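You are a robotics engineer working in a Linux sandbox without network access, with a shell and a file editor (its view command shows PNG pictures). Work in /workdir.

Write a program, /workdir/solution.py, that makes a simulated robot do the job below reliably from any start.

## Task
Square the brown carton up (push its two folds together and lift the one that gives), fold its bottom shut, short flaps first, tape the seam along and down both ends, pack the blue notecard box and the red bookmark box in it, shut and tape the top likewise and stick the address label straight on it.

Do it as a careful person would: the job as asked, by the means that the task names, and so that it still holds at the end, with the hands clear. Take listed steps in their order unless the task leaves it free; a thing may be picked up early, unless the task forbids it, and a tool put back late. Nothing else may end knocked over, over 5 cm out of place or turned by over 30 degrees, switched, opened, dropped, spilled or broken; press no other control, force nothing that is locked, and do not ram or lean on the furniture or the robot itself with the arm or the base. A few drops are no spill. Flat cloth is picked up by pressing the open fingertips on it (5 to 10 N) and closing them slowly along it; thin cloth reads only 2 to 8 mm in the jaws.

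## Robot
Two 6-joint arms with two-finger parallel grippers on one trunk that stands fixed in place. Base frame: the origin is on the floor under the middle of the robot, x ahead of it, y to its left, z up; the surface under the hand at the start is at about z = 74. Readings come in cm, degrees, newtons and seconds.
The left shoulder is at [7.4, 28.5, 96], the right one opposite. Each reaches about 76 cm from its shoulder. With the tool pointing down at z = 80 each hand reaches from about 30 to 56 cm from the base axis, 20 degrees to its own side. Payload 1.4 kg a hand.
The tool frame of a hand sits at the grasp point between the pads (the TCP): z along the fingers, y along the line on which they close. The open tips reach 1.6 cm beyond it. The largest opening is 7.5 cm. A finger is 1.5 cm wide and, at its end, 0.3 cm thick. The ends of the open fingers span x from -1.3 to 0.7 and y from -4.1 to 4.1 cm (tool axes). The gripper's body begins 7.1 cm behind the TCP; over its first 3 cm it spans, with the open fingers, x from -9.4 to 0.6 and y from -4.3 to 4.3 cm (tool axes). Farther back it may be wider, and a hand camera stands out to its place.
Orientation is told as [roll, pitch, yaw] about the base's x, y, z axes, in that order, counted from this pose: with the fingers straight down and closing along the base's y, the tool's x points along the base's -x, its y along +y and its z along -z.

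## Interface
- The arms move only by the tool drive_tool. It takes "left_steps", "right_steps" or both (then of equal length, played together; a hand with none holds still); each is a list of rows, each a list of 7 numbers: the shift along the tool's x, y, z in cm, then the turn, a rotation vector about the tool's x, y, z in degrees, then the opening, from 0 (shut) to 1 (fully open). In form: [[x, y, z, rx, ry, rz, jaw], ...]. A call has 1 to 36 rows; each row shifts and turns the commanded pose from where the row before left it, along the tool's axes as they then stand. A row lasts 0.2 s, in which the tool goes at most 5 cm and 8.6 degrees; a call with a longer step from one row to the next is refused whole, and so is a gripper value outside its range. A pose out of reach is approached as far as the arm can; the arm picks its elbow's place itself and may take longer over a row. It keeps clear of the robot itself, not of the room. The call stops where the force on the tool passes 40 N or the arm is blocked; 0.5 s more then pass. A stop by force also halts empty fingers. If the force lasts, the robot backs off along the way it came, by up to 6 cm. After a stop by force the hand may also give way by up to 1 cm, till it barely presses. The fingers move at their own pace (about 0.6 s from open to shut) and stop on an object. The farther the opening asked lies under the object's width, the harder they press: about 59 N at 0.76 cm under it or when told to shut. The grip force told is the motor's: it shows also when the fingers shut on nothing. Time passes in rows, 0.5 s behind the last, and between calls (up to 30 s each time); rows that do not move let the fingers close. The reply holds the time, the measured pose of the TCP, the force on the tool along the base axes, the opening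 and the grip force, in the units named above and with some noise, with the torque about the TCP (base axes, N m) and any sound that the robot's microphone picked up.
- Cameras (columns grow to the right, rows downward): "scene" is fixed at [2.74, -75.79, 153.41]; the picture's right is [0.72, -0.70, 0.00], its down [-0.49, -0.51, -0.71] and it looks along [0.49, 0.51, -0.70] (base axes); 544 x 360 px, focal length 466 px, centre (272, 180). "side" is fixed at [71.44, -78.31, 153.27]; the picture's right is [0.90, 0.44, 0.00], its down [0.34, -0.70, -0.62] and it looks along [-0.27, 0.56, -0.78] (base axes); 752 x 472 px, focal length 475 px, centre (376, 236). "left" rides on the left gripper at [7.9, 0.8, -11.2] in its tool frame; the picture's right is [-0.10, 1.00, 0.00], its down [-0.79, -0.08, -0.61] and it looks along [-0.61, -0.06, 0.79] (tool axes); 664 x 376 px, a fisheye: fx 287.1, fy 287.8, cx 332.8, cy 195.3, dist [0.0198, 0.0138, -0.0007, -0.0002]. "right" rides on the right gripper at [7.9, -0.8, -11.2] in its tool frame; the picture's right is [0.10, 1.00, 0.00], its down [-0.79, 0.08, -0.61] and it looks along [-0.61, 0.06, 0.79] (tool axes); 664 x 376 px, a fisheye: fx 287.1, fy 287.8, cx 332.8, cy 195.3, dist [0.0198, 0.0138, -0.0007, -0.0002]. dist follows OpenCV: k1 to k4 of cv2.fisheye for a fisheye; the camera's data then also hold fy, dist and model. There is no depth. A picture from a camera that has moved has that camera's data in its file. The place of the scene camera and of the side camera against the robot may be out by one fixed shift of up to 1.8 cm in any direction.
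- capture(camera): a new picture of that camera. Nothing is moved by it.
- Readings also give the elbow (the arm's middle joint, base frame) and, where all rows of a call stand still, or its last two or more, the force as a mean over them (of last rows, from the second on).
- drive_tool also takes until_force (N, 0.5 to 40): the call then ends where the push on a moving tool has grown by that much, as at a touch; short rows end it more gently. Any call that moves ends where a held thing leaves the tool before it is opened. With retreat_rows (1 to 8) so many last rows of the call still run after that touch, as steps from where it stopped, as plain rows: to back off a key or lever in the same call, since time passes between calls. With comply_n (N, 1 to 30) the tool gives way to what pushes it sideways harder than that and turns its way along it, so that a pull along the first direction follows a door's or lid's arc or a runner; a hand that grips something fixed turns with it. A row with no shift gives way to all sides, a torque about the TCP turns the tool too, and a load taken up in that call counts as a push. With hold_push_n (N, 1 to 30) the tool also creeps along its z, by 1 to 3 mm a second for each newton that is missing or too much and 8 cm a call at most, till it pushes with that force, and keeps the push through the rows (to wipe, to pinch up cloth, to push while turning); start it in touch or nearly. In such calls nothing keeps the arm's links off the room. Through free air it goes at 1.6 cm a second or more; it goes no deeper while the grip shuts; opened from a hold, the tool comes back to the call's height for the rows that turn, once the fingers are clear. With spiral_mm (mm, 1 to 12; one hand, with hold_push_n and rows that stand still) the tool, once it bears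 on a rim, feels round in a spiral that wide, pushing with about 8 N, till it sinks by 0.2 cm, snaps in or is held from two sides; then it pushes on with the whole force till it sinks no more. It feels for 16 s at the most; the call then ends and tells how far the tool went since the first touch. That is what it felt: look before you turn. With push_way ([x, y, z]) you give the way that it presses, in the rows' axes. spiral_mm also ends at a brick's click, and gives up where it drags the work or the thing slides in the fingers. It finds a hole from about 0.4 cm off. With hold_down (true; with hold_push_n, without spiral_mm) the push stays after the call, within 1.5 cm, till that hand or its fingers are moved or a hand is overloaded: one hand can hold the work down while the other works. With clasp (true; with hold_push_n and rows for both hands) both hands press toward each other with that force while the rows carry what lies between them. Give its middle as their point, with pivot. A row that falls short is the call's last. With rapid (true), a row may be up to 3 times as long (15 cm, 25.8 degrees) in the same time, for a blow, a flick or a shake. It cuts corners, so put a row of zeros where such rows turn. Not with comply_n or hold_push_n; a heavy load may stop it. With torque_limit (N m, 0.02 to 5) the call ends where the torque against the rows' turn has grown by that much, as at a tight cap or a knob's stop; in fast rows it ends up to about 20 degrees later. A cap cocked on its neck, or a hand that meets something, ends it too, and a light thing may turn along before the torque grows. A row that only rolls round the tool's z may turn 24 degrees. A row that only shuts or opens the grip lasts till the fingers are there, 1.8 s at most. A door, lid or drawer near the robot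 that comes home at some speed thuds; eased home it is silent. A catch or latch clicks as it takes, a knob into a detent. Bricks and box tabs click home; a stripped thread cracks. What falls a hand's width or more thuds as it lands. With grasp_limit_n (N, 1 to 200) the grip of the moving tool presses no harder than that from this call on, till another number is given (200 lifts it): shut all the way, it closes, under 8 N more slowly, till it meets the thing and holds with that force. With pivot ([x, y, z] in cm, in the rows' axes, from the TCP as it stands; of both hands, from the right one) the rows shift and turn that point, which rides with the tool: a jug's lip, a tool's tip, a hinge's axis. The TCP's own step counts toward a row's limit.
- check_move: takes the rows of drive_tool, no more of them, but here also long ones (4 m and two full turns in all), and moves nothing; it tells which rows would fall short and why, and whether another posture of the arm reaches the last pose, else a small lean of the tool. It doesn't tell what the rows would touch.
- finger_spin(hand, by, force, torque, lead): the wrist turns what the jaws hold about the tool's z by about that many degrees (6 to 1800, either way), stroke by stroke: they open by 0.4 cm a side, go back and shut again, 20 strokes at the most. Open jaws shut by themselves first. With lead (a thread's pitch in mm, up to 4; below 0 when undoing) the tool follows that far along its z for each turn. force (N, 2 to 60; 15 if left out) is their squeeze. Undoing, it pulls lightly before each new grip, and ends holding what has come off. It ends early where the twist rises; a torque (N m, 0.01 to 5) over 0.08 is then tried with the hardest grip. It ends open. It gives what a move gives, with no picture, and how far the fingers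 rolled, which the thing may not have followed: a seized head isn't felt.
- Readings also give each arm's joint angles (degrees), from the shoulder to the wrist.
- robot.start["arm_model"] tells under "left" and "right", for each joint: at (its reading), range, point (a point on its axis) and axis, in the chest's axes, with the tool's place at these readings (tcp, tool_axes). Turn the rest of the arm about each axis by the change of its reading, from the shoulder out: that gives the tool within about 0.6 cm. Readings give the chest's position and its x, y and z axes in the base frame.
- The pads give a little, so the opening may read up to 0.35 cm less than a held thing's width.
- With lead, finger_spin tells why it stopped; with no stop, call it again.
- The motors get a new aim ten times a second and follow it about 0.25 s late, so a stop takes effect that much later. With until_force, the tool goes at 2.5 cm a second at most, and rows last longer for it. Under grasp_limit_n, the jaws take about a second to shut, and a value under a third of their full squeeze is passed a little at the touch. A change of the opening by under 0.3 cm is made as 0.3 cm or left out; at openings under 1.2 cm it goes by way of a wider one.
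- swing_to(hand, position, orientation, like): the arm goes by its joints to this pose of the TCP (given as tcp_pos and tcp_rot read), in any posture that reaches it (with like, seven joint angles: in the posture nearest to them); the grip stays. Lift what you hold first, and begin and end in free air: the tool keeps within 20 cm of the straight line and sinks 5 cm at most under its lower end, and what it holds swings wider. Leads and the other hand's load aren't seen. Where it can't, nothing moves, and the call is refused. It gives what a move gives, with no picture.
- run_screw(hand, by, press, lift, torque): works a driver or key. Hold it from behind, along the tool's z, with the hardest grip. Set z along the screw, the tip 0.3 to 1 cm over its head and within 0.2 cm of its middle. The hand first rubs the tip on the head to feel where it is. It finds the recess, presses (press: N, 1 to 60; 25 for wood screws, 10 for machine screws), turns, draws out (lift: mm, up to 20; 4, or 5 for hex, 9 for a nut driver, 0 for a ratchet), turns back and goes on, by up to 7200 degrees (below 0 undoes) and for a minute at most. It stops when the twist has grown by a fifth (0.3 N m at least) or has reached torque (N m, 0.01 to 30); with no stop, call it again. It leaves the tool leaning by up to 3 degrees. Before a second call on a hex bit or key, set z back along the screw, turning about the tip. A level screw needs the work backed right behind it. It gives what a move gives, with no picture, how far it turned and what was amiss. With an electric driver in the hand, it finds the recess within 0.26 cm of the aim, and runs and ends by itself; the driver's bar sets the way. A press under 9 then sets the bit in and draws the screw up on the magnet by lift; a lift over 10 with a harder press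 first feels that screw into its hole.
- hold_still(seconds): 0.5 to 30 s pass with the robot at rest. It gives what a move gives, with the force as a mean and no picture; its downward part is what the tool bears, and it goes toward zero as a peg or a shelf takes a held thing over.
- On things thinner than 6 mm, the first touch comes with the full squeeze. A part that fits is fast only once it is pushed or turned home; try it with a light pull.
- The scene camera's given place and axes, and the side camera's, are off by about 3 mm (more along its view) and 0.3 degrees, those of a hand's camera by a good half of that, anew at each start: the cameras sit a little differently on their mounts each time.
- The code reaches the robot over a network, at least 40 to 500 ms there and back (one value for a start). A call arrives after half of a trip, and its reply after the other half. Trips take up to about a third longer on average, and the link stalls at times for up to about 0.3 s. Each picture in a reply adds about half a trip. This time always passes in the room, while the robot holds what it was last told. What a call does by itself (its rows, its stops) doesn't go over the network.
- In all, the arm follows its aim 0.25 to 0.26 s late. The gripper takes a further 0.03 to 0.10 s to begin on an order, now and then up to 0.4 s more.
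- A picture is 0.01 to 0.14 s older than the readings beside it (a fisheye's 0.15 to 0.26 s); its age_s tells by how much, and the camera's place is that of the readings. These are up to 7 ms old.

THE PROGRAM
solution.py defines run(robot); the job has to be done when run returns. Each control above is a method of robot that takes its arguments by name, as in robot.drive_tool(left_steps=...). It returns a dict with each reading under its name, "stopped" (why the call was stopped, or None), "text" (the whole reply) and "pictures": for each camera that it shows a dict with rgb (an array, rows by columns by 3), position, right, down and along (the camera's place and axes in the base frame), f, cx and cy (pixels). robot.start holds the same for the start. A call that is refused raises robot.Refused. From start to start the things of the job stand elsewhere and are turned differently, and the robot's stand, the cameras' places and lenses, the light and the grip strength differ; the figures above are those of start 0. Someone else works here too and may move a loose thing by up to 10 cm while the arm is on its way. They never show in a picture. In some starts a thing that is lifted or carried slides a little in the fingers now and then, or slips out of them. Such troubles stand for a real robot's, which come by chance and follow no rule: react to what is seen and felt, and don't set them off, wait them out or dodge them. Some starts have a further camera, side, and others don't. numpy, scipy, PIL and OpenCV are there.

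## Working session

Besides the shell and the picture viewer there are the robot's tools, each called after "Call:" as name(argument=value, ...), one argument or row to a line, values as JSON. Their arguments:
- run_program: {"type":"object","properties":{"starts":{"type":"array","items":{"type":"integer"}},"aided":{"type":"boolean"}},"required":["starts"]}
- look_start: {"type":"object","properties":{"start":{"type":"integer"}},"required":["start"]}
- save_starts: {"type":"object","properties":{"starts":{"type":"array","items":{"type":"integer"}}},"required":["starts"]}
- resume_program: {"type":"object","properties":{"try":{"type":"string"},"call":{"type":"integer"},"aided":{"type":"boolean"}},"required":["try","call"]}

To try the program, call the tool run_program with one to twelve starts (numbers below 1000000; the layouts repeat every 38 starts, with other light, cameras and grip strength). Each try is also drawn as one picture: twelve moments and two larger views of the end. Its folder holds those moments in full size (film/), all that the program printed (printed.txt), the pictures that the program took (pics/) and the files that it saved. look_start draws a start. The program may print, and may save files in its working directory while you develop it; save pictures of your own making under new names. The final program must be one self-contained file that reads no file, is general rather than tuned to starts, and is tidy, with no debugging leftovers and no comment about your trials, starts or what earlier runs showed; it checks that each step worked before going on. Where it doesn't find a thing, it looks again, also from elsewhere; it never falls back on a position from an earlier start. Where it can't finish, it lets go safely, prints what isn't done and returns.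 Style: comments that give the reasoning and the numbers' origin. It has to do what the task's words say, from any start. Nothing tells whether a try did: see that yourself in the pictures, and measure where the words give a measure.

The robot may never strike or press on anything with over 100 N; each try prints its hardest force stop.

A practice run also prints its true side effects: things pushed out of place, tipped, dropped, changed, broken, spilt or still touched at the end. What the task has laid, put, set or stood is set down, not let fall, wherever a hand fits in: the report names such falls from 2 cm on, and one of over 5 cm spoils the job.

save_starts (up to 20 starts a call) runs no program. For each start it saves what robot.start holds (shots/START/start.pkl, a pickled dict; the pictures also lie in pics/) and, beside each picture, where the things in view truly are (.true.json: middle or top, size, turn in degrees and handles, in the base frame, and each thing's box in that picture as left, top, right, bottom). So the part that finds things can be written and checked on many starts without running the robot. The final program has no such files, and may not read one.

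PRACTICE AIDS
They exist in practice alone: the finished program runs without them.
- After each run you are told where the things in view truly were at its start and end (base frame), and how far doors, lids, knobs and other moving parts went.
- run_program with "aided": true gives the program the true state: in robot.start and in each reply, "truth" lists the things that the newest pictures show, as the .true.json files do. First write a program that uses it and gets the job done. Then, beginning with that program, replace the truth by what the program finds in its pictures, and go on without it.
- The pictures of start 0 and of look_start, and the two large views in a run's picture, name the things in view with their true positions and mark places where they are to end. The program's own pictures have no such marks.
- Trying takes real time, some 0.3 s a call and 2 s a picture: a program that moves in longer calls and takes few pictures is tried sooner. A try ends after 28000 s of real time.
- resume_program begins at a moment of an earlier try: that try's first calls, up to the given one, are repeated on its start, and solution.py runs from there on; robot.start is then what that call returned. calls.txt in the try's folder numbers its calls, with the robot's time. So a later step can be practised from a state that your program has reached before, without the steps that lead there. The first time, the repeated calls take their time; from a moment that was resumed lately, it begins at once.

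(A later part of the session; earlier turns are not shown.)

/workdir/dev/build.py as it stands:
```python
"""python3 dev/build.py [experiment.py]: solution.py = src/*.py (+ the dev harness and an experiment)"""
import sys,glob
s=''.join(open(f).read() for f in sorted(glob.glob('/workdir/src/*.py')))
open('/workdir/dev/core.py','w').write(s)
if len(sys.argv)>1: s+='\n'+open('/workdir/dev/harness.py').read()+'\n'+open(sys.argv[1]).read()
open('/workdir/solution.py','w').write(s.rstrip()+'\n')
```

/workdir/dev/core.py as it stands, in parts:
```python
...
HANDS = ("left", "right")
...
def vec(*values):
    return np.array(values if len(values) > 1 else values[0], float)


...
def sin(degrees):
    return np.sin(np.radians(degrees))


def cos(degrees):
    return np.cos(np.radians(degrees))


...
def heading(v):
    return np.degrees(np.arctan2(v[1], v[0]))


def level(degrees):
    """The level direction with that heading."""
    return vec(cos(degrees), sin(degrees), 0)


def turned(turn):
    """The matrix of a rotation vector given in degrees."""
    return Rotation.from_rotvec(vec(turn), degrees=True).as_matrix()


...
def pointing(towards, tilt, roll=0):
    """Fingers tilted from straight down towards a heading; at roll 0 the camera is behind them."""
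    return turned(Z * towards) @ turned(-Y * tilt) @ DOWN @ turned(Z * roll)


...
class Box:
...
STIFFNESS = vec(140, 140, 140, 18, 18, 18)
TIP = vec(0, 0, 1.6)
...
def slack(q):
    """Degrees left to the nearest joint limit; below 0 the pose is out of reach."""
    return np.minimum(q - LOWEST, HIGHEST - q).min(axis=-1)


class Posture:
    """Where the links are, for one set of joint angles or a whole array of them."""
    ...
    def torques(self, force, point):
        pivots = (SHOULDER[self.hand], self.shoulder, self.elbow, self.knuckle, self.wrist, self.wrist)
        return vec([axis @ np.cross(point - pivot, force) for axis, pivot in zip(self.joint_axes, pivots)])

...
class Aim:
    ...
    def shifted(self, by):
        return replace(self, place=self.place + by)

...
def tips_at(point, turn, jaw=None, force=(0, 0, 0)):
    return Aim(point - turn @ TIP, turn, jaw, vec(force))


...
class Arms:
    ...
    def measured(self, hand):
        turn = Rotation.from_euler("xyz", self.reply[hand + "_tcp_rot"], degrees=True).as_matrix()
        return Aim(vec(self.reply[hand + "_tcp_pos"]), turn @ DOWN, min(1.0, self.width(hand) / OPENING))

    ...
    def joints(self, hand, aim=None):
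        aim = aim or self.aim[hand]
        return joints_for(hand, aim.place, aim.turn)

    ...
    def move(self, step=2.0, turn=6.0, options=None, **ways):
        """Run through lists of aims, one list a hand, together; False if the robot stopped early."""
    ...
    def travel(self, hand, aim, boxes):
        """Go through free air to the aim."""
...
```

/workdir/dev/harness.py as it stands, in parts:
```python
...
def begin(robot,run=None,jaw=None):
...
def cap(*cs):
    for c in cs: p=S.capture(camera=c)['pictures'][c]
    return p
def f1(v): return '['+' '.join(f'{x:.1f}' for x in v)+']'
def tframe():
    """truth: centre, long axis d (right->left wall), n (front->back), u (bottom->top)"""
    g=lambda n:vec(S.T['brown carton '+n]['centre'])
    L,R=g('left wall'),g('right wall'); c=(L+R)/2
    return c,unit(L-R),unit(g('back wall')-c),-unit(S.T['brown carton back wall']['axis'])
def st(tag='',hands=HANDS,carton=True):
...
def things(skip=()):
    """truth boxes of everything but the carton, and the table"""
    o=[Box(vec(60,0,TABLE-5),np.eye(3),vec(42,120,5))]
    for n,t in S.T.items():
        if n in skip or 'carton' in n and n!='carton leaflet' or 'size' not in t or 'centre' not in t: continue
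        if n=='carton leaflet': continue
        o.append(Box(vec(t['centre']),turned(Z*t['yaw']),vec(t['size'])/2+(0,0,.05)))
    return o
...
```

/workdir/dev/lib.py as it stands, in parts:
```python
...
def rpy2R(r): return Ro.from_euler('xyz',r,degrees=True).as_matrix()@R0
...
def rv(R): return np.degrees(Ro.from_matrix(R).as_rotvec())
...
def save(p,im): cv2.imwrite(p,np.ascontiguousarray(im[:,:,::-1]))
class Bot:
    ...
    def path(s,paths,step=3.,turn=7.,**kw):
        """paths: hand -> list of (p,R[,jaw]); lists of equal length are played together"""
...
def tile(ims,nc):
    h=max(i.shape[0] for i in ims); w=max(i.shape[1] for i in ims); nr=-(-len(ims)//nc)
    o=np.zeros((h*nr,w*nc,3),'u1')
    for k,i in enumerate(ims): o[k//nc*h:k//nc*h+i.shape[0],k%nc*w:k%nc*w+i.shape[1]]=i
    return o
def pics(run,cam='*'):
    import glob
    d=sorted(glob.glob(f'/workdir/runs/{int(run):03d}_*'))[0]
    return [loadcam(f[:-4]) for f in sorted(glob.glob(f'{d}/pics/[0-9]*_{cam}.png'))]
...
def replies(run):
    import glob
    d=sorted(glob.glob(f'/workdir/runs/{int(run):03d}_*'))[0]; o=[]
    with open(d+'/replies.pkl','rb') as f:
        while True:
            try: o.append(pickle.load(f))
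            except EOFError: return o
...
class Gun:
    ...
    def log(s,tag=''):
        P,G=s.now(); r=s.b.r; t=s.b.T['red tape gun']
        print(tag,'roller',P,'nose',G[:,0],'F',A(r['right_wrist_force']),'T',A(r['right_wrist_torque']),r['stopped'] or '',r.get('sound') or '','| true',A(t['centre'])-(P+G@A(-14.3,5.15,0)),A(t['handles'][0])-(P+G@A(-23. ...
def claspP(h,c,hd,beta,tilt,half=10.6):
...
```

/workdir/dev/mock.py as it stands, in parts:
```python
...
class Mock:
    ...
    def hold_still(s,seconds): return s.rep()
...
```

```bash
cd /workdir && ./lg; cat > pv <<'E'
#!/usr/bin/env python3
"""pv RUN cam[,cam] n [cols] [scale]: the last n raw pictures"""
import sys; sys.path.insert(0,'/workdir/dev')
from lib import *
a=sys.argv[1:]; ps=[p['rgb'] for c in a[1].split(',') for p in pics(a[0],c)[-int(a[2]):]]
k=float(a[4]) if len(a)>4 else 1
save('/workdir/v/a.png',tile([cv2.resize(p,None,fx=k,fy=k,interpolation=cv2.INTER_AREA) for p in ps],int(a[3]) if len(a)>3 else 2))
E
chmod +x pv; ./pv 36 left,right 3 2 .75
```

```text
 c[43.4 -12.2 86.1] hd99 dz0.00 th90 sh74 B:0,0,0,1 T:0,-0,1,0 L[49.2 -8.1 98.9] e[0.1 -0.2 -0.1] F[0.2 -1.2 0.9] w3.8 R[36.6 -37.9 98.5] e[0.1 0.1 -0.0] F[0.2 0.2 0.9] w0.0
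pre c[43.4 -12.2 86.1] hd99 dz0.00 th90 sh74 B:0,0,0,1 T:0,-0,1,0 L[41.7 -1.7 101.0] e[0.1 -0.1 0.4] F[0.5 -0.3 -0.2] w5.3 R[45.1 -22.6 101.0] e[0.1 0.1 0.4] F[-0.3 0.7 2.1] w5.3
in c[43.4 -12.2 86.1] hd99 dz0.00 th90 sh74 B:0,0,0,1 T:0,-0,1,0 L[41.5 -1.7 95.6] e[-0.1 -0.1 -0.2] F[0.9 -0.6 0.2] w5.3 R[45.0 -22.6 95.9] e[0.0 0.1 0.1] F[0.1 -1.2 0.1] w5.3
shut c[43.3 -11.9 86.2] hd101 dz-0.00 th90 sh96 B:2,-4,0,1 T:0,-0,1,0 L[41.4 -1.5 95.5] e[-0.2 0.1 -0.3] F[1.2 -0.5 0.4] w0.3 R[45.1 -22.7 95.9] e[0.1 0.0 0.1] F[-0.4 0.3 0.7] w0.3
sq c[43.4 -11.9 86.2] hd102 dz0.00 th90 sh85 B:2,-4,0,1 T:0,-0,1,0 L[41.4 -1.6 95.6] e[-0.2 0.0 -0.2] F[-1.1 2.1 -0.2] w0.3 R[45.3 -22.6 96.0] e[0.3 0.1 0.2] F[0.1 -0.4 0.2] w0.3
open c[43.4 -11.9 86.2] hd102 dz0.00 th90 sh85 B:2,-1,0,1 T:0,-0,1,0 L[41.4 -1.6 95.6] e[-0.2 0.0 -0.2] F[-0.8 -0.4 -0.2] w0.3 R[44.8 -21.2 95.8] e[0.1 0.1 -0.0] F[-1.2 -1.0 -0.8] w3.0
10 c[43.4 -11.9 86.2] hd103 dz0.00 th90 sh85 B:2,2,0,1 T:0,-0,1,0 L[41.4 -1.5 95.6] e[-0.2 0.1 -0.2] F[0.3 0.8 -0.2] w0.3 R[44.7 -20.5 95.8] e[0.1 -0.3 0.0] F[-0.7 -0.9 -0.3] w3.5
20 c[43.3 -11.7 86.2] hd103 dz0.00 th90 sh84 B:2,3,0,1 T:0,-0,1,0 L[41.3 -1.4 95.5] e[-0.3 0.2 -0.3] F[-0.8 0.2 0.5] w0.3 R[44.8 -19.8 95.8] e[0.4 -0.7 0.2] F[0.8 -1.2 0.4] w4.0
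30 c[43.4 -11.5 86.2] hd104 dz0.00 th90 sh84 B:3,5,0,1 T:0,-0,1,0 L[41.2 -1.2 95.5] e[-0.4 0.4 -0.3] F[0.2 0.5 0.3] w0.3 R[44.9 -19.2 95.8] e[0.7 -1.1 0.4] F[0.9 -1.5 1.1] w4.5
45 c[43.5 -10.9 86.2] hd105 dz0.00 th90 sh83 B:4,6,0,1 T:0,-0,1,0 L[41.2 -0.8 95.5] e[-0.4 0.8 -0.3] F[-1.3 0.2 0.6] w0.3 R[45.1 -18.5 95.6] e[1.0 -1.5 1.0] F[-0.6 -1.7 2.0] w4.5
60 c[43.7 -10.3 86.2] hd106 dz0.00 th90 sh82 B:5,7,0,1 T:0,-0,1,1 L[41.1 -0.4 95.5] e[-0.5 1.2 -0.3] F[0.4 0.3 0.5] w0.3 R[45.4 -17.9 95.2] e[1.5 -1.6 1.5] F[1.1 -2.5 3.3] w4.5
80 c[43.9 -9.6 86.2] hd107 dz0.00 th90 sh81 B:6,6,0,1 T:0,-0,1,2 L[41.0 -0.0 95.4] e[-0.6 1.6 -0.4] F[-0.4 2.3 -0.7] w0.3 R[45.9 -17.4 93.9] e[2.1 -1.7 1.9] F[2.6 -4.4 3.8] w4.5
95 c[44.1 -9.5 86.2] hd108 dz0.00 th90 sh80 B:6,4,0,1 T:0,-0,-0,1 L[41.1 0.1 95.4] e[-0.5 1.7 -0.4] F[-0.6 2.8 -0.1] w0.3 R[46.3 -17.3 93.4] e[2.5 -1.7 2.6] F[1.0 -4.5 8.6] w4.5
80 c[43.8 -9.4 86.2] hd107 dz0.00 th90 sh81 B:7,5,0,1 T:0,-0,0,-0 L[41.0 0.2 95.4] e[-0.6 1.8 -0.4] F[-1.5 2.8 -0.5] w0.3 R[45.8 -17.2 93.3] e[2.0 -1.6 1.2] F[1.4 -3.6 0.8] w4.5
60 c[42.9 -9.6 86.2] hd102 dz0.00 th90 sh86 B:7,3,0,1 T:0,-0,0,-0 L[41.0 0.2 95.4] e[-0.6 1.8 -0.4] F[0.3 1.6 1.1] w0.3 R[44.1 -17.7 93.1] e[0.2 -1.5 -0.5] F[0.2 -3.1 -1.8] w4.5
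40 c[43.0 -10.2 86.3] hd101 dz-0.02 th90 sh87 B:7,3,0,1 T:0,-0,0,-0 L[41.1 -0.2 95.4] e[-0.5 1.4 -0.4] F[-0.5 1.2 -1.2] w0.3 R[43.9 -18.3 94.3] e[-0.2 -0.9 -0.6] F[-0.1 -0.9 -1.5] w4.5
20 c[43.2 -10.8 86.2] hd102 dz0.00 th90 sh87 B:4,2,0,1 T:0,-0,0,-0 L[41.3 -0.7 95.5] e[-0.3 0.9 -0.3] F[-0.4 0.7 0.3] w0.3 R[44.1 -19.3 95.3] e[-0.3 -0.2 -0.3] F[1.6 0.8 -0.1] w4.0
60 c[43.8 -10.1 86.2] hd105 dz0.00 th90 sh83 B:5,6,0,1 T:0,-0,-0,1 L[41.2 -0.3 95.5] e[-0.4 1.3 -0.3] F[-0.3 2.0 0.3] w0.3 R[45.3 -17.8 94.8] e[1.4 -1.6 1.2] F[2.3 -2.6 3.6] w4.5
100 c[44.1 -9.5 86.2] hd108 dz0.00 th90 sh80 B:6,3,0,1 T:0,-0,-3,1 L[41.1 0.1 95.4] e[-0.5 1.7 -0.4] F[-1.3 2.2 -1.0] w0.3 R[46.6 -17.3 93.5] e[2.8 -1.6 3.1] F[-0.7 -5.1 8.5] w4.5
115 c[44.3 -9.3 86.2] hd109 dz0.00 th90 sh79 B:6,2,0,1 T:0,-0,-6,5 L[41.1 0.1 95.4] e[-0.5 1.7 -0.4] F[-0.6 1.4 0.2] w0.3 R[47.2 -17.2 93.7] e[3.3 -1.1 4.6] F[-1.1 -4.2 11.6] w4.5
125 c[44.5 -9.3 86.2] hd111 dz0.00 th90 sh78 B:6,1,0,1 T:0,-0,-9,8 L[41.1 0.1 95.4] e[-0.5 1.7 -0.4] F[-1.3 1.3 0.0] w0.3 R[47.6 -17.1 93.8] e[3.6 -0.6 5.4] F[-2.6 -3.8 15.3] w4.5
135 c[44.7 -9.2 86.2] hd111 dz0.00 th90 sh77 B:6,-1,0,1 T:0,-0,-11,10 L[41.1 0.1 95.4] e[-0.5 1.7 -0.4] F[-0.5 1.7 0.3] w0.3 R[48.0 -17.2 93.9] e[3.9 -0.1 6.2] F[-4.8 -2.9 16.2] w4.5
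145 c[44.8 -9.2 86.1] hd112 dz0.01 th90 sh77 B:6,-3,0,1 T:0,-0,-13,11 L[41.1 0.1 95.4] e[-0.5 1.7 -0.4] F[-1.0 2.1 -0.1] w0.3 R[48.3 -17.2 93.9] e[4.1 0.6 6.8] F[-4.2 -2.9 16.6] w4.5
110 c[44.5 -9.2 86.1] hd111 dz0.00 th90 sh77 B:6,3,0,1 T:0,-0,-5,8 L[41.0 0.1 95.4] e[-0.6 1.7 -0.4] F[-1.6 1.0 1.5] w0.3 R[47.8 -16.8 93.9] e[3.9 -0.9 4.3] F[1.4 -4.5 7.2] w4.5
90 c[44.1 -9.3 86.2] hd108 dz0.00 th90 sh80 B:6,6,0,1 T:0,-0,-0,1 L[41.0 0.2 95.4] e[-0.6 1.8 -0.4] F[-1.5 1.5 -0.5] w0.3 R[46.7 -17.1 93.4] e[2.9 -1.5 2.2] F[1.3 -4.1 3.5] w4.5
70 c[43.3 -9.5 86.1] hd104 dz0.00 th90 sh85 B:7,4,0,1 T:0,-0,0,-0 L[41.0 0.3 95.4] e[-0.6 1.9 -0.4] F[-1.1 3.4 0.6] w0.3 R[45.1 -17.4 93.2] e[1.2 -1.6 0.3] F[-0.5 -4.7 -1.4] w4.5
```

```bash
cd /workdir && python3 - <<'E'
import sys; sys.path.insert(0,'dev')
from lib import *
for run,idx in((35,range(4,11)),(34,range(3,8))):
  for r,c in [replies(run)[i] for i in idx]:
    if 't' not in r: continue
    T={t['name']:t for t in r['truth']}
    p,R=c['command']['right'][:2]; Rm=rpy2R(r['right_tcp_rot'])
    print(run,r['t'],T['brown carton right bottom flap']['now'],T['brown carton back bottom flap']['now'],'T',r['right_wrist_torque'],'F',r['right_wrist_force'],'defl',rv(Rm@R.T),'rot',r['right_tcp_rot'],'w',r['right_grip_width'])
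E
```

```text
35 89.2 -3.7 -4.6 T [-0.03, -0.01, 0.03] F [-0.8, -1.3, -0.4] defl [ 0.06  0.21 -0.08] rot [0.1, -24.8, 9.3] w 0.26
35 90.5 5.8 -5.5 T [0.1, 0.03, -0.04] F [-1.8, -0.8, 0.0] defl [0.54 0.13 0.01] rot [-10.4, -24.6, 13.8] w 0.26
35 91.7 15.2 -6.2 T [0.2, 0.29, -0.03] F [-0.3, -0.7, 2.5] defl [ 1.15 -0.04 -0.21] rot [-20.7, -23.8, 17.8] w 0.26
35 93.7 2.8 -5.8 T [-0.01, -0.01, -0.02] F [1.4, -0.1, 0.2] defl [-0.68 -0.25 -0.18] rot [-6.3, -25.0, 11.9] w 4.47
35 94.6 3.3 -5.8 T [-0.02, 0.03, 0.02] F [0.0, -0.1, 1.1] defl [-0.85 -0.46  0.02] rot [-1.8, -25.3, 10.2] w 4.47
34 88.1 -3.6 4.5 T [-0.04, -0.02, -0.07] F [0.2, 0.8, 0.1] defl [0.27 0.04 0.11] rot [0.3, -25.0, 9.4] w 0.26
34 89.5 2.4 4.3 T [1.22, 0.62, -0.13] F [0.8, -5.2, 4.2] defl [ 2.96 -0.27 -2.22] rot [-13.4, -25.1, 12.8] w 0.42
34 90.8 2.2 4.0 T [1.64, 0.6, -0.2] F [0.0, -6.0, 9.3] defl [ 3.09 -2.51 -3.28] rot [-30.3, -24.9, 18.4] w 1.07
34 91.6 2.2 3.9 T [1.67, 0.46, -0.13] F [-0.3, -6.1, 8.7] defl [10.92 -1.84 -3.22] rot [-32.7, -24.8, 19.1] w 1.18
```

```bash
cd /workdir && sed -n 68,80p runs/036_start21/calls.txt; cat >> dev/harness.py <<'E'
def hinge(n): return vec(S.T['brown carton '+n]['pivot'])
def ang(n): return S.T['brown carton '+n]['now']
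def push(h):
    """force that the tool exerts at its tip and the left-over moment, from how far the joints trail the command"""
    m=ARMS.measured(h); q=ARMS.joints(h,m); P=Posture(h,q)
    tau=(ARMS.joints(h,ARMS.command[h])-q)*STIFFNESS
    J=vec([P.torques(e,m.tip) for e in np.eye(3)]).T; w=1/vec(100,100,100,15,15,15)
    return np.linalg.lstsq(J*w[:,None],tau*w,rcond=None)[0]
E
cat > x/e.py <<'E'
def run(robot):
    a=begin(robot,36); st('')
    c,d,n,u=tframe(); n=np.cross(d,Z); sg={'left':-1,'right':1}
    H={h:hinge(h+' bottom flap') for h in HANDS}; L=a.aim['left']
    def on(h,phi,lean,jaw,r=5.5,side=0,F=0):
        i=d*sg[h]
        R=turned(np.cross(Z,i)*lean)@pointing(heading(d)-90,40); e=i*cos(lean)-Z*sin(lean)
        A=tips_at(H[h]+r*(i*sin(phi)+Z*cos(phi))+side*e,R,jaw,F*(i*cos(phi)-Z*sin(phi))); A.contact=TIP-side*e@R
        return A
    a.move(right=on('right',0,0,.4,side=1.3)); st('open')
    F=2
    for phi in(5,10,20,30,45,60,75,90,80,70,60,50,40,30,60,90,105,120,135,145,125,110,90,70):
        up=len(sys.argv)>=0 and (not 'prev' in dir() or phi>prev); prev=phi
        for k in range(3 if up else 1):
            if not up: F=0
            R=on('right',phi,np.interp(phi,[0,100],[0,-20]),np.interp(phi,[0,30],[.4,.6]),side=np.interp(phi,[0,30],[1.3,2.05]),F=F)
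            a.move(step=1.,right=R,left=replace(L,force=-level(heading(d))*(R.force@d)))
            lag=phi-ang('right bottom flap')
            if lag<4 or F>11: break
            F+=min(2,lag*.15)
        st(f'{phi} F={F:.1f} {f1(push("right"))}',hands='right')
        if phi in(135,): cap('right','side')
    cap('right','side')
E
python3 dev/build.py x/e.py && python3 dev/mock.py r36@97
```

```text
68 85.7 s capture
69 86.8 s drive_tool
70 92.8 s drive_tool
71 95.5 s drive_tool
72 96.7 s drive_tool
73 98.0 s drive_tool
74 98.8 s drive_tool
75 99.8 s drive_tool
76 100.0 s capture
77 100.2 s capture
78 101.1 s drive_tool
79 102.5 s drive_tool
80 103.3 s drive_toolmock ok 35 calls 88 rows
```

Call:
resume_program(
  try="036_start21",
  call=77,
  aided=true,
)

```text
start 21: the program ran to its end; ended at 136 s after 37 calls; force stops 0; side effects: order carton left bottom is still touched; picture: runs/037_start21/film.png
truly, at the start (base frame, cm): brown carton middle [46.4, -8.5, 74.2], turned -83.0 degrees; blue notecard box middle [51.0, 19.8, 75.6], turned 103.0 degrees; brown carton inside top [42.2, -9.0, 81.6], turned -83.0 degrees; red bookmark box middle [39.8, 17.4, 75.3], turned -173.0 degrees; address label middle [67.8, 4.6, 81.5], turned -98.0 degrees; brown carton front bottom flap middle [38.0, -9.6, 74.2], turned to 0.0 degrees (shut 90.0, open 0.0); brown carton left bottom flap middle [37.9, -6.3, 74.8], turned to 0.0 degrees (shut 90.0, open 0.0); brown carton back bottom flap middle [39.8, -24.0, 75.1], turned to 0.0 degrees (shut 90.0, open 0.0); brown carton right bottom flap middle [40.6, -27.1, 74.4], turned to -0.0 degrees (shut 90.0, open 0.0); brown carton left wall middle [46.0, -5.3, 74.8], turned to 2.0 degrees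 (shut 90.0, open 0.0); brown carton back wall middle [48.3, -22.9, 75.1], turned to 178.0 degrees (shut 90.0, open 0.0); brown carton right wall middle [48.7, -26.1, 74.4], turned to 2.0 degrees (shut 90.0, open 0.0); brown carton left top flap middle [54.0, -4.2, 74.8], turned to 0.0 degrees (shut 90.0, open 0.0); brown carton front top flap middle [54.9, -7.4, 74.2], turned to 0.0 degrees (shut 90.0, open 0.0); brown carton back top flap middle [56.7, -21.8, 75.1], turned to 0.0 degrees (shut 90.0, open 0.0); brown carton right top flap middle [56.7, -25.1, 74.4], turned to -0.0 degrees (shut 90.0, open 0.0)
truly, at the end (base frame, cm): brown carton middle [36.4, -12.8, 86.3], turned -78.0 degrees; blue notecard box middle [51.0, 19.8, 75.6], turned 103.0 degrees; red bookmark box middle [39.5, 18.3, 75.3], turned -172.0 degrees; address label middle [67.8, 4.6, 81.5], turned -98.0 degrees; brown carton left bottom flap middle [41.5, -1.2, 94.5], turned to 0.5 degrees (shut 90.0, open 0.0); brown carton right bottom flap middle [45.4, -18.4, 90.8], turned to 87.0 degrees (shut 90.0, open 0.0); brown carton front bottom flap middle [36.4, -12.9, 94.8], turned to 0.1 degrees (shut 90.0, open 0.0); brown carton right wall middle [46.0, -22.0, 86.1], turned to 87.3 degrees (shut 90.0, open 0.0); brown carton back bottom flap middle [51.2, -10.4, 94.8], turned to -1.8 degrees (shut 90.0, open 0.0); brown carton left wall middle [41.5, -1.1, 86.4], turned to 87.3 degrees (shut 90.0, open 0.0); brown carton back wall middle [51.1, -10.3, 86.3], turned to 92.7 degrees (shut 90.0, open 0.0); brown carton right top flap middle [46.0, -21.9, 78.0], turned to -0.0 degrees (shut 90.0, open 0.0); brown carton front top flap middle [36.3, -12.7, 77.8], turned to -0.5 degrees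 (shut 90.0, open 0.0); brown carton back top flap middle [51.0, -10.2, 77.8], turned to 0.3 degrees (shut 90.0, open 0.0); brown carton left top flap middle [41.5, -1.0, 78.3], turned to 0.0 degrees (shut 90.0, open 0.0); label feeder middle [71.2, 4.1, 77.7], turned -98.0 degrees
truly, parts that move: brown carton front bottom flap turns from 90 (shut) to 0 (open) degrees: 0 at the start, 0 to 0.1 on the way, 0.1 at the end; brown carton left bottom flap turns from 90 (shut) to 0 (open) degrees: 0 at the start, -1.4 to 3.4 on the way, 0.5 at the end; brown carton back bottom flap turns from 90 (shut) to 0 (open) degrees: 0 at the start, -2.2 to 0.8 on the way, -1.8 at the end; brown carton right bottom flap turns from 90 (shut) to 0 (open) degrees: -0 at the start, -3.8 to 136.3 on the way, 87 at the end; brown carton left wall turns from 90 (shut) to 0 (open) degrees: 2 at the start, 2 to 95.9 on the way, 87.3 at the end; brown carton back wall turns from 90 (shut) to 0 (open) degrees: 178 at the start, 84.1 to 178 on the way, 92.7 at the end; brown carton right wall turns from 90 (shut) to 0 (open) degrees: 2 at the start, 2 to 95.9 on the way, 87.3 at the end; brown carton left top flap turns from 90 (shut) to 0 (open) degrees: 0 at the start, 0 to 0 on the way, 0 at the end
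```

```bash
cd /workdir && ./lg | sed 's/ dz[-0-9.]*//'; ./pv 37 right,side 2 2 .75
```

```text
 c[43.4 -11.9 86.2] hd102 th90 sh85 B:2,-4,0,1 T:0,-0,1,0 L[41.4 -1.6 95.6] e[-0.2 0.0 -0.2] F[0.1 0.3 -0.1] w0.3 R[45.3 -22.6 95.9] e[0.3 0.1 0.1] F[0.2 -0.1 0.2] w0.3
open c[43.4 -11.9 86.2] hd102 th90 sh85 B:2,-1,0,1 T:0,-0,1,0 L[41.4 -1.6 95.6] e[-0.2 0.0 -0.2] F[-0.6 -0.8 0.6] w0.3 R[45.4 -21.2 96.1] e[-0.0 -0.0 -0.0] F[0.3 -0.7 -0.8] w3.0
5 F=2.0 [-0.4 1.8 -0.3] c[43.5 -12.1 86.2] hd102 th90 sh85 B:2,4,0,1 T:0,-0,1,0 R[45.3 -20.3 96.2] e[-0.0 0.2 0.1] F[0.2 -2.4 -0.2] w3.3
10 F=2.6 [-0.8 2.7 -0.6] c[43.5 -11.8 86.2] hd103 th90 sh85 B:2,6,0,1 T:0,-0,1,0 R[45.3 -19.8 96.2] e[0.1 0.1 0.1] F[2.9 -1.5 1.3] w3.6
20 F=6.7 [-1.2 5.3 -2.3] c[43.4 -11.6 86.2] hd102 th90 sh85 B:3,13,0,1 T:0,-0,1,0 R[45.0 -18.6 96.1] e[0.1 0.2 0.2] F[1.7 -5.0 1.0] w4.0
30 F=7.5 [-1.7 6.1 -3.6] c[43.3 -11.5 86.1] hd102 th90 sh86 B:3,30,0,0 T:0,-0,1,-0 R[44.6 -17.2 95.7] e[-0.1 0.5 0.1] F[0.6 -5.2 3.1] w4.6
45 F=7.5 [-1.5 5.0 -4.9] c[43.4 -11.6 86.2] hd102 th90 sh86 B:3,49,0,-1 T:0,-0,1,-0 R[44.4 -16.2 94.9] e[-0.0 0.4 0.0] F[1.7 -3.3 3.8] w4.6
60 F=7.5 [-1.4 4.0 -6.3] c[43.3 -11.5 86.2] hd101 th90 sh86 B:3,65,0,-2 T:0,-0,2,-0 R[44.2 -15.5 93.9] e[-0.0 0.2 0.1] F[0.7 -2.2 5.6] w4.5
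75 F=7.5 [-0.3 2.8 -7.2] c[43.2 -11.4 86.1] hd101 th90 sh87 B:3,86,0,-2 T:0,-0,2,-0 R[44.0 -15.2 92.5] e[-0.1 0.1 -0.1] F[3.0 -2.1 7.2] w4.5
90 F=7.5 [-0.8 0.1 -4.5] c[43.2 -11.4 86.2] hd100 th90 sh88 B:2,120,0,-2 T:0,-0,3,-0 R[43.0 -15.5 89.9] e[-1.1 -0.3 -1.4] F[0.6 1.2 3.5] w4.5
80 F=0.0 [-0.3 -0.6 0.4] c[43.2 -11.5 86.2] hd101 th90 sh87 B:2,95,0,-2 T:0,-0,1,1 R[44.0 -15.0 92.1] e[-0.1 0.2 -0.1] F[1.7 0.9 1.3] w4.5
70 F=0.0 [-0.3 -1.0 -0.0] c[43.2 -11.5 86.2] hd101 th90 sh87 B:2,82,0,-2 T:0,-0,1,1 R[44.1 -15.1 93.1] e[-0.1 0.3 0.1] F[0.2 -0.3 0.6] w4.5
60 F=0.0 [-0.6 -0.9 0.4] c[43.2 -11.6 86.2] hd101 th90 sh87 B:2,71,0,-2 T:0,-0,1,1 R[44.2 -15.6 93.8] e[-0.0 0.2 -0.0] F[0.4 -0.5 -0.3] w4.5
50 F=0.0 [-0.5 -0.6 0.9] c[43.2 -11.6 86.2] hd101 th90 sh87 B:2,62,0,-2 T:0,-0,1,1 R[44.1 -16.2 94.2] e[-0.2 0.1 -0.3] F[-0.7 -0.4 -1.3] w4.5
40 F=0.0 [-0.5 -0.5 0.7] c[43.2 -11.6 86.2] hd101 th90 sh87 B:2,62,0,-2 T:0,-0,1,1 R[44.4 -16.8 94.9] e[-0.2 0.2 -0.2] F[2.3 0.0 0.7] w4.5
30 F=0.0 [-0.5 -0.6 0.7] c[43.2 -11.6 86.2] hd101 th90 sh87 B:2,62,0,-2 T:0,-0,1,1 R[44.5 -17.6 95.4] e[-0.2 0.1 -0.2] F[0.1 0.4 -1.2] w4.5
60 F=0.0 [0.8 0.7 -1.3] c[43.2 -11.6 86.2] hd101 th90 sh87 B:2,65,0,-2 T:0,-0,1,1 R[44.3 -15.9 94.1] e[0.0 -0.1 0.3] F[0.9 -0.2 1.2] w4.5
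90 F=3.6 [0.6 0.8 -5.3] c[43.6 -11.1 86.2] hd102 th90 sh88 B:2,95,0,-2 T:0,-0,-0,-0 R[44.6 -15.0 92.0] e[0.5 0.1 0.8] F[1.1 -0.7 2.2] w4.5
105 F=3.6 [0.9 0.9 -4.7] c[43.6 -11.1 86.2] hd102 th90 sh87 B:2,120,0,-2 T:0,-0,-0,-0 R[44.5 -15.5 90.3] e[0.3 -0.2 0.3] F[-1.5 0.5 4.4] w4.5
120 F=3.6 [1.0 -0.1 -4.6] c[43.6 -11.1 86.1] hd102 th90 sh87 B:3,136,0,-2 T:0,-0,0,-0 R[44.6 -16.1 89.0] e[0.3 -0.2 0.4] F[0.2 1.8 3.3] w4.5
135 F=3.6 [4.1 0.2 -8.0] c[43.8 -11.1 86.2] hd103 th90 sh86 B:2,136,0,-2 T:0,-0,-2,1 R[44.9 -16.2 89.0] e[0.5 0.5 1.5] F[-3.1 3.0 12.2] w4.5
145 F=7.9 [6.0 -2.2 -11.4] c[44.1 -11.3 86.5] hd104 th89 sh86 B:-1,135,0,-2 T:0,-0,-6,1 R[45.4 -16.6 89.1] e[0.8 0.8 2.3] F[-3.0 6.2 11.8] w4.4
125 F=0.0 [-0.4 -0.9 -1.4] c[44.0 -11.5 86.2] hd103 th90 sh86 B:0,132,0,-2 T:0,-0,-1,0 R[45.0 -15.7 89.1] e[0.7 0.4 0.9] F[-2.5 0.0 -0.3] w4.5
110 F=0.0 [-0.4 -0.9 -0.8] c[43.9 -11.5 86.2] hd103 th90 sh87 B:0,119,0,-2 T:0,-0,-0,0 R[44.7 -15.0 90.1] e[0.5 0.4 0.7] F[-0.9 0.9 0.6] w4.5
90 F=0.0 [-1.5 -1.3 1.2] c[43.8 -11.6 86.2] hd102 th90 sh87 B:0,105,0,-2 T:0,-0,-0,0 R[44.3 -14.8 91.4] e[0.2 0.3 0.1] F[0.8 0.2 -0.5] w4.5
70 F=0.0 [-0.6 -0.6 1.1] c[43.8 -11.6 86.2] hd102 th90 sh87 B:0,87,0,-2 T:0,-0,-0,0 R[44.0 -15.4 92.7] e[-0.2 0.0 -0.3] F[-0.7 -0.7 -1.1] w4.5
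```

```bash
cd /workdir
cat > x/e.py <<'E'
def fold(H,i,R,phi,jaw,F,r=5.6,down=0):
    """outer pad on a flap hinged at H that folds towards i"""
    side=-np.sign(i@R[:,1])*(jaw*3.75)*Y
    A=tips_at(H+r*(i*sin(phi)+Z*cos(phi))+.2*(Z*sin(phi)-i*cos(phi))-R@side,R,jaw,F*(i*cos(phi)-Z*sin(phi))-Z*down); A.contact=TIP+side
    return A
def run(robot):
    a=begin(robot,36); st('')
    c,d,n,u=tframe(); n=np.cross(d,Z); I={'left':-d,'right':d}
    H={h:hinge(h+' bottom flap') for h in HANDS}; L=a.aim['left']
    Fs=lambda p:np.interp(p,[0,12,60,100,135],[0,6,6,4.5,4.5])
    def on(h,phi,F=None):
        R=turned(np.cross(Z,I[h])*np.interp(phi,[0,100],[0,-20]))@pointing(heading(d)-90,40)
        return fold(H[h],I[h],R,phi,.35,Fs(phi) if F is None else F)
    a.move(right=on('right',0))
    P=(6,12,20,30); R=[on('right',p) for p in P]
    a.move(step=1,right=R,left=[replace(L,force=-d*(r.force@d)) for r in R]); st('r30')
    a.move(step=1,left=[on('left',p,6) for p in(12,20,30)]); st('l30')
    for P in((45,60),(75,90),(105,120,135)): a.move(step=1,**{h:[on(h,p) for p in P] for h in HANDS}); st(f'{P[-1]}')
    S.hold_still(seconds=2)
    a.move(step=2,**{h:[on(h,120,0),on(h,90,0),on(h,70,0),on(h,70,0).shifted(Z*8)] for h in HANDS}); st('up'); cap('side')
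    c,d,n,u=tframe(); n=np.cross(d,Z); I={'left':-n,'right':n}; H={'left':hinge('back bottom flap'),'right':hinge('front bottom flap')}
    W=things()+[Box(c,turned(Z*heading(d)),vec(11,7.6,12.2))]
    Fl=lambda p:np.interp(p,[0,12,60,90],[0,8,8,7])
    def lo(h,phi,jaw=.35,F=None,r=6):
        s=1 if h=='right' else -1
        return fold(H[h]-d*s*np.interp(phi,[40,90],[0,2.5]),I[h],pointing(heading(d*s),50),phi,jaw,Fl(phi) if F is None else F,r)
    for h in HANDS: print(h,[round(slack(a.joints(h,lo(h,p)))) for p in(0,45,90)])
    def over(h): return replace(lo(h,0,0,r=10),jaw=.6,contact=TIP)
    for h in HANDS: a.travel(h,over(h),W)
    a.move(**{h:over(h).shifted(-Z*4) for h in HANDS}); a.move(**{h:lo(h,0) for h in HANDS}); st('L0')
    for pf,pn,j in((12,12,.35),(25,25,.35),(40,50,.35),(50,70,0),(70,90,0),(90,90,0)):
        a.move(step=1,left=lo('left',pf),right=lo('right',pn,j,r=np.interp(pn,[50,90],[6,5]))); st(f'L{pf} {f1(push("left"))} {f1(push("right"))}')
    cap('side','left','right')
E
python3 dev/build.py x/e.py && python3 dev/mock.py r36@99.8 -v | grep -v ' c\['
```

```text
left [33, 54, 60]
right [14, 14, 16]Traceback (most recent call last):
  File "/workdir/dev/mock.py", line 45, in <module>
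    runpy.run_path('/workdir/solution.py',run_name='sol')['run'](m); print('mock ok',m.n,'calls',m.rows,'rows',file=sys.stderr)
    ~~~~~~~~~~~~~~~~~~~~~~~~~~~~~~~~~~~~~~~~~~~~~~~~~~~~~~~~~~~~^^^
  File "/workdir/solution.py", line 482, in run
    for h in HANDS: a.travel(h,over(h),W)
                    ~~~~~~~~^^^^^^^^^^^^^
  File "/workdir/solution.py", line 362, in travel
    raise GiveUp(f"the {hand} hand cannot reach {aim.place.round()}")
sol.GiveUp: the left hand cannot reach [ 51. -10. 102.]
```

```bash
cd /workdir && sed -i "s/I={'left':-n,'right':n}; H={'left':hinge('back bottom flap'),'right':hinge('front bottom flap')}/I={'left':n,'right':-n}; H={'right':hinge('back bottom flap'),'left':hinge('front bottom flap')}/" x/e.py && python3 dev/build.py x/e.py && python3 dev/mock.py r36@99.8 -v | grep -v ' c\['
```

```text
left [64, 62, 60]
right [-9, 6, 14]Traceback (most recent call last):
  File "/workdir/dev/mock.py", line 45, in <module>
    runpy.run_path('/workdir/solution.py',run_name='sol')['run'](m); print('mock ok',m.n,'calls',m.rows,'rows',file=sys.stderr)
    ~~~~~~~~~~~~~~~~~~~~~~~~~~~~~~~~~~~~~~~~~~~~~~~~~~~~~~~~~~~~^^^
  File "/workdir/solution.py", line 482, in run
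    for h in HANDS: a.travel(h,over(h),W)
                    ~~~~~~~~^^^^^^^^^^^^^
  File "/workdir/solution.py", line 362, in travel
    raise GiveUp(f"the {hand} hand cannot reach {aim.place.round()}")
sol.GiveUp: the right hand cannot reach [ 51. -12. 102.]
```

```bash
cd /workdir && sed -i "s/pointing(heading(d\*s),50),phi/pointing(heading(d*s)-(25 if s>0 else 0),50),phi/" x/e.py && python3 dev/build.py x/e.py && python3 dev/mock.py r36@99.8 -v | grep -v ' c\['
```

```text
left [64, 62, 60]
right [40, 44, 42]mock ok 18 calls 107 rows
```

Call:
resume_program(
  try="036_start21",
  call=77,
  aided=true,
)

```text
start 21: the program ran to its end; ended at 136 s after 22 calls; force stops 0; side effects: order carton back bottom is still touched; order carton front bottom is still touched; picture: runs/038_start21/film.png
truly, at the start (base frame, cm): brown carton middle [46.4, -8.5, 74.2], turned -83.0 degrees; blue notecard box middle [51.0, 19.8, 75.6], turned 103.0 degrees; brown carton inside top [42.2, -9.0, 81.6], turned -83.0 degrees; red bookmark box middle [39.8, 17.4, 75.3], turned -173.0 degrees; address label middle [67.8, 4.6, 81.5], turned -98.0 degrees; brown carton front bottom flap middle [38.0, -9.6, 74.2], turned to 0.0 degrees (shut 90.0, open 0.0); brown carton left bottom flap middle [37.9, -6.3, 74.8], turned to 0.0 degrees (shut 90.0, open 0.0); brown carton back bottom flap middle [39.8, -24.0, 75.1], turned to 0.0 degrees (shut 90.0, open 0.0); brown carton right bottom flap middle [40.6, -27.1, 74.4], turned to -0.0 degrees (shut 90.0, open 0.0); brown carton left wall middle [46.0, -5.3, 74.8], turned to 2.0 degrees (shut 90.0, open 0.0); brown carton back wall middle [48.3, -22.9, 75.1], turned to 178.0 degrees (shut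 90.0, open 0.0); brown carton right wall middle [48.7, -26.1, 74.4], turned to 2.0 degrees (shut 90.0, open 0.0); brown carton left top flap middle [54.0, -4.2, 74.8], turned to 0.0 degrees (shut 90.0, open 0.0); brown carton front top flap middle [54.9, -7.4, 74.2], turned to 0.0 degrees (shut 90.0, open 0.0); brown carton back top flap middle [56.7, -21.8, 75.1], turned to 0.0 degrees (shut 90.0, open 0.0); brown carton right top flap middle [56.7, -25.1, 74.4], turned to -0.0 degrees (shut 90.0, open 0.0)
truly, at the end (base frame, cm): brown carton middle [38.5, -9.8, 86.1], turned -104.0 degrees; blue notecard box middle [51.0, 19.8, 75.6], turned 103.0 degrees; brown carton inside top [45.8, -11.6, 90.3], turned -104.0 degrees; red bookmark box middle [39.5, 18.3, 75.3], turned -172.0 degrees; address label middle [67.8, 4.6, 81.5], turned -98.0 degrees; brown carton front bottom flap middle [39.0, -9.9, 94.6], turned to 6.8 degrees (shut 90.0, open 0.0); brown carton back bottom flap middle [52.3, -13.3, 94.5], turned to 11.0 degrees (shut 90.0, open 0.0); brown carton right bottom flap middle [44.1, -18.5, 91.3], turned to 77.5 degrees (shut 90.0, open 0.0); brown carton left bottom flap middle [47.4, -4.7, 91.6], turned to 72.8 degrees (shut 90.0, open 0.0); brown carton back wall middle [53.0, -13.4, 86.1], turned to 90.6 degrees (shut 90.0, open 0.0); brown carton left wall middle [48.3, -1.3, 86.1], turned to 89.4 degrees (shut 90.0, open 0.0); brown carton right wall middle [43.2, -22.0, 86.1], turned to 89.4 degrees (shut 90.0, open 0.0); brown carton front top flap middle [38.3, -9.8, 77.6], turned to -3.2 degrees (shut 90.0, open 0.0); brown carton left top flap middle [48.2, -1.2, 78.0], turned to 0.0 degrees (shut 90.0, open 0.0); brown carton right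 top flap middle [43.2, -22.0, 78.0], turned to -0.0 degrees (shut 90.0, open 0.0); label feeder middle [71.2, 4.1, 77.7], turned -98.0 degrees
truly, parts that move: brown carton front bottom flap turns from 90 (shut) to 0 (open) degrees: 0 at the start, -4.9 to 9.9 on the way, 6.8 at the end; brown carton left bottom flap turns from 90 (shut) to 0 (open) degrees: 0 at the start, 0 to 126.6 on the way, 72.8 at the end; brown carton back bottom flap turns from 90 (shut) to 0 (open) degrees: 0 at the start, -3.7 to 11.1 on the way, 11 at the end; brown carton right bottom flap turns from 90 (shut) to 0 (open) degrees: -0 at the start, -3.7 to 135.1 on the way, 77.5 at the end; brown carton left wall turns from 90 (shut) to 0 (open) degrees: 2 at the start, 2 to 90 on the way, 89.4 at the end; brown carton back wall turns from 90 (shut) to 0 (open) degrees: 178 at the start, 90 to 178 on the way, 90.6 at the end; brown carton right wall turns from 90 (shut) to 0 (open) degrees: 2 at the start, 2 to 90 on the way, 89.4 at the end; brown carton left top flap turns from 90 (shut) to 0 (open) degrees: 0 at the start, 0 to 0 on the way, 0 at the end
```

```bash
cd /workdir; ls runs | tail -2; ./lg | sed 's/ dz[-0-9.]*//'; ./pv $(ls runs | tail -1 | cut -c1-3) side,left,right 1 2 .85
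```

```text
037_start21
038_start21
 c[43.4 -11.9 86.2] hd102 th90 sh85 B:2,-4,0,1 T:0,-0,1,0 L[41.4 -1.6 95.6] e[-0.2 0.0 -0.2] F[-0.7 -0.7 0.7] w0.3 R[45.3 -22.6 95.9] e[0.3 0.1 0.1] F[0.6 -0.1 1.1] w0.3
r30 c[43.3 -11.9 86.2] hd102 th90 sh85 B:3,27,0,0 T:0,-0,1,0 L[41.3 -1.9 95.5] e[-0.3 -0.3 -0.3] F[-0.9 2.1 0.4] w0.3 R[44.9 -18.6 95.8] e[0.1 -0.1 0.1] F[0.8 -4.6 3.3] w2.7
l30 c[43.1 -11.4 86.1] hd102 th90 sh83 B:28,26,-1,-1 T:0,-0,1,1 L[41.4 -4.6 95.2] e[-0.5 0.9 -0.5] F[0.8 1.4 4.5] w2.7 R[44.8 -18.2 95.8] e[-0.1 0.4 0.1] F[1.0 -5.0 0.7] w2.7
60 c[43.4 -11.4 86.1] hd102 th90 sh84 B:55,50,-5,-4 T:0,-0,-1,3 L[41.9 -6.2 93.9] e[-0.5 1.3 -0.1] F[-0.9 2.2 5.6] w2.7 R[44.8 -16.8 94.7] e[0.4 -0.3 0.8] F[0.8 -2.4 8.4] w2.7
90 c[43.6 -11.8 86.1] hd102 th90 sh87 B:94,99,-1,-2 T:0,-0,2,3 L[42.7 -7.1 91.2] e[0.1 1.2 -0.1] F[1.1 -1.4 4.5] w2.7 R[44.6 -16.2 91.3] e[0.4 -0.5 0.1] F[0.2 -1.8 4.8] w2.7
135 c[43.8 -11.7 86.1] hd102 th90 sh87 B:127,135,-3,-2 T:0,-0,0,2 L[42.9 -6.7 88.4] e[0.7 0.1 1.1] F[2.6 -3.7 7.6] w2.6 R[44.5 -17.1 88.0] e[-0.0 0.1 0.8] F[-2.2 2.9 5.2] w2.6
up c[43.8 -11.8 86.1] hd102 th90 sh87 B:72,78,-2,-2 T:0,-0,0,2 L[42.3 -7.8 101.2] e[-0.2 0.1 0.1] F[-1.6 4.4 -1.8] w2.7 R[44.1 -16.0 100.8] e[-0.2 0.1 -0.2] F[0.3 0.3 -0.1] w2.7
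left [64, 62, 59]
right [41, 44, 42]
L0 c[42.8 -11.6 86.1] hd101 th90 sh88 B:72,77,1,2 T:0,-0,0,1 L[36.9 -12.8 97.0] e[-0.5 -0.0 0.0] F[-2.8 2.0 -1.5] w2.7 R[50.4 -10.4 97.0] e[0.4 -0.2 -0.0] F[4.6 -0.4 0.9] w2.7
L12 [8.4 -0.4 -2.8] [-7.8 -1.1 -1.3] c[43.0 -11.5 86.1] hd96 th90 sh90 B:72,77,8,10 T:0,-0,0,1 L[38.2 -12.1 96.9] e[-0.5 0.5 -0.0] F[-10.1 1.5 1.3] w2.7 R[48.9 -10.8 96.7] e[0.1 -0.3 -0.2] F[9.1 0.3 2.8] w2.7
L25 [10.1 -0.9 -5.7] [-9.3 -1.6 -2.6] c[43.0 -11.6 86.1] hd96 th90 sh90 B:72,77,8,11 T:0,-0,0,1 L[38.2 -12.1 96.8] e[-1.8 0.1 0.3] F[-9.5 -0.5 6.5] w2.8 R[48.8 -11.1 96.6] e[1.3 -0.3 0.1] F[9.8 0.3 3.0] w2.7
L40 [10.7 -1.1 -8.3] [-10.4 -2.5 -5.8] c[43.2 -11.8 86.1] hd94 th90 sh90 B:73,77,8,11 T:0,-0,2,0 L[38.4 -12.2 96.3] e[-2.9 -0.3 0.5] F[-10.2 -0.4 7.1] w2.8 R[49.0 -11.7 96.5] e[3.4 0.0 1.5] F[11.5 2.3 6.1] w2.8
L50 [9.2 -1.0 -7.7] [-6.2 1.7 -11.1] c[44.8 -11.5 86.1] hd76 th90 sh90 B:73,77,10,9 T:0,-0,-2,3 L[39.3 -11.1 94.4] e[-2.7 0.2 -0.6] F[-6.8 0.1 7.8] w2.7 R[50.8 -13.5 96.5] e[4.4 -0.4 3.5] F[6.7 0.8 12.4] w0.3
L70 [6.9 -0.8 -9.4] [-2.7 1.7 -13.2] c[45.7 -11.6 86.1] hd76 th90 sh89 B:73,78,6,11 T:0,-0,-3,9 L[40.0 -10.8 93.5] e[-2.8 -0.6 0.3] F[-6.2 -2.5 10.0] w2.7 R[51.7 -13.6 96.3] e[4.9 0.4 5.1] F[1.9 0.3 14.4] w0.3
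L90 [5.3 -3.0 -12.1] [-2.9 1.5 -13.1] c[45.8 -11.7 86.1] hd76 th90 sh89 B:73,78,7,11 T:0,-0,-3,9 L[40.0 -10.9 93.7] e[-3.0 -1.9 2.5] F[-5.6 -1.5 15.0] w2.7 R[51.7 -13.6 96.3] e[5.0 0.5 5.1] F[3.5 0.1 13.7] w0.3
```

```bash
cd /workdir && sed -n 77,88p runs/038_start21/calls.txt | tr '\n' ';'; cat >> dev/harness.py <<'E'
def fold(H,i,R,phi,jaw,F,r=5.6,down=0):
    """outer pad on a flap hinged at H that folds towards i"""
    side=-np.sign(i@R[:,1])*(jaw*3.75)*Y
    A=tips_at(H+r*(i*sin(phi)+Z*cos(phi))+.2*(Z*sin(phi)-i*cos(phi))-R@side,R,jaw,F*(i*cos(phi)-Z*sin(phi))-Z*down); A.contact=TIP+side
    return A
E
cat > x/e.py <<'E'
def run(robot):
    a=begin(robot,38); st('')
    c,d,n,u=tframe(); n=np.cross(d,Z); I={'left':-d,'right':d}
    H={h:hinge(h+' bottom flap') for h in HANDS}
    def on(h,phi,F):
        R=turned(np.cross(Z,I[h])*-20)@pointing(heading(d)-90,40)
        return fold(H[h],I[h],R,phi,.35,F)
    def both(*pf): a.move(step=1.5,**{h:[on(h,*p) for p in pf] for h in HANDS})
    def s(t): print(t,S.r['t'],ang('left bottom flap'),ang('right bottom flap'),ang('left wall'),ang('front bottom flap'),ang('back bottom flap'),f1(push('left')),f1(push('right')))
    for T,F in((0,5),(0,5),(10,5),(25,5),(0,9)):
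        both((100,3),(120,4),(137,F)); s('in')
        if T: S.hold_still(seconds=T)
        both((120,0),(90,0),(55,0)); s(f'hold {T} F {F}')
    S.hold_still(seconds=20); s('later')
E
python3 dev/build.py x/e.py && python3 dev/mock.py r38@108
```

```text
77 100.2 s capture;78 101.1 s drive_tool;79 103.5 s drive_tool;80 105.2 s drive_tool;81 106.8 s drive_tool;82 108.3 s drive_tool;83 110.1 s drive_tool;84 112.8 s hold_still;85 115.5 s drive_tool;86 115.7 s capture;87 120.9 s drive_tool;88 125.2 s drive_tool;mock ok 13 calls 101 rows
```

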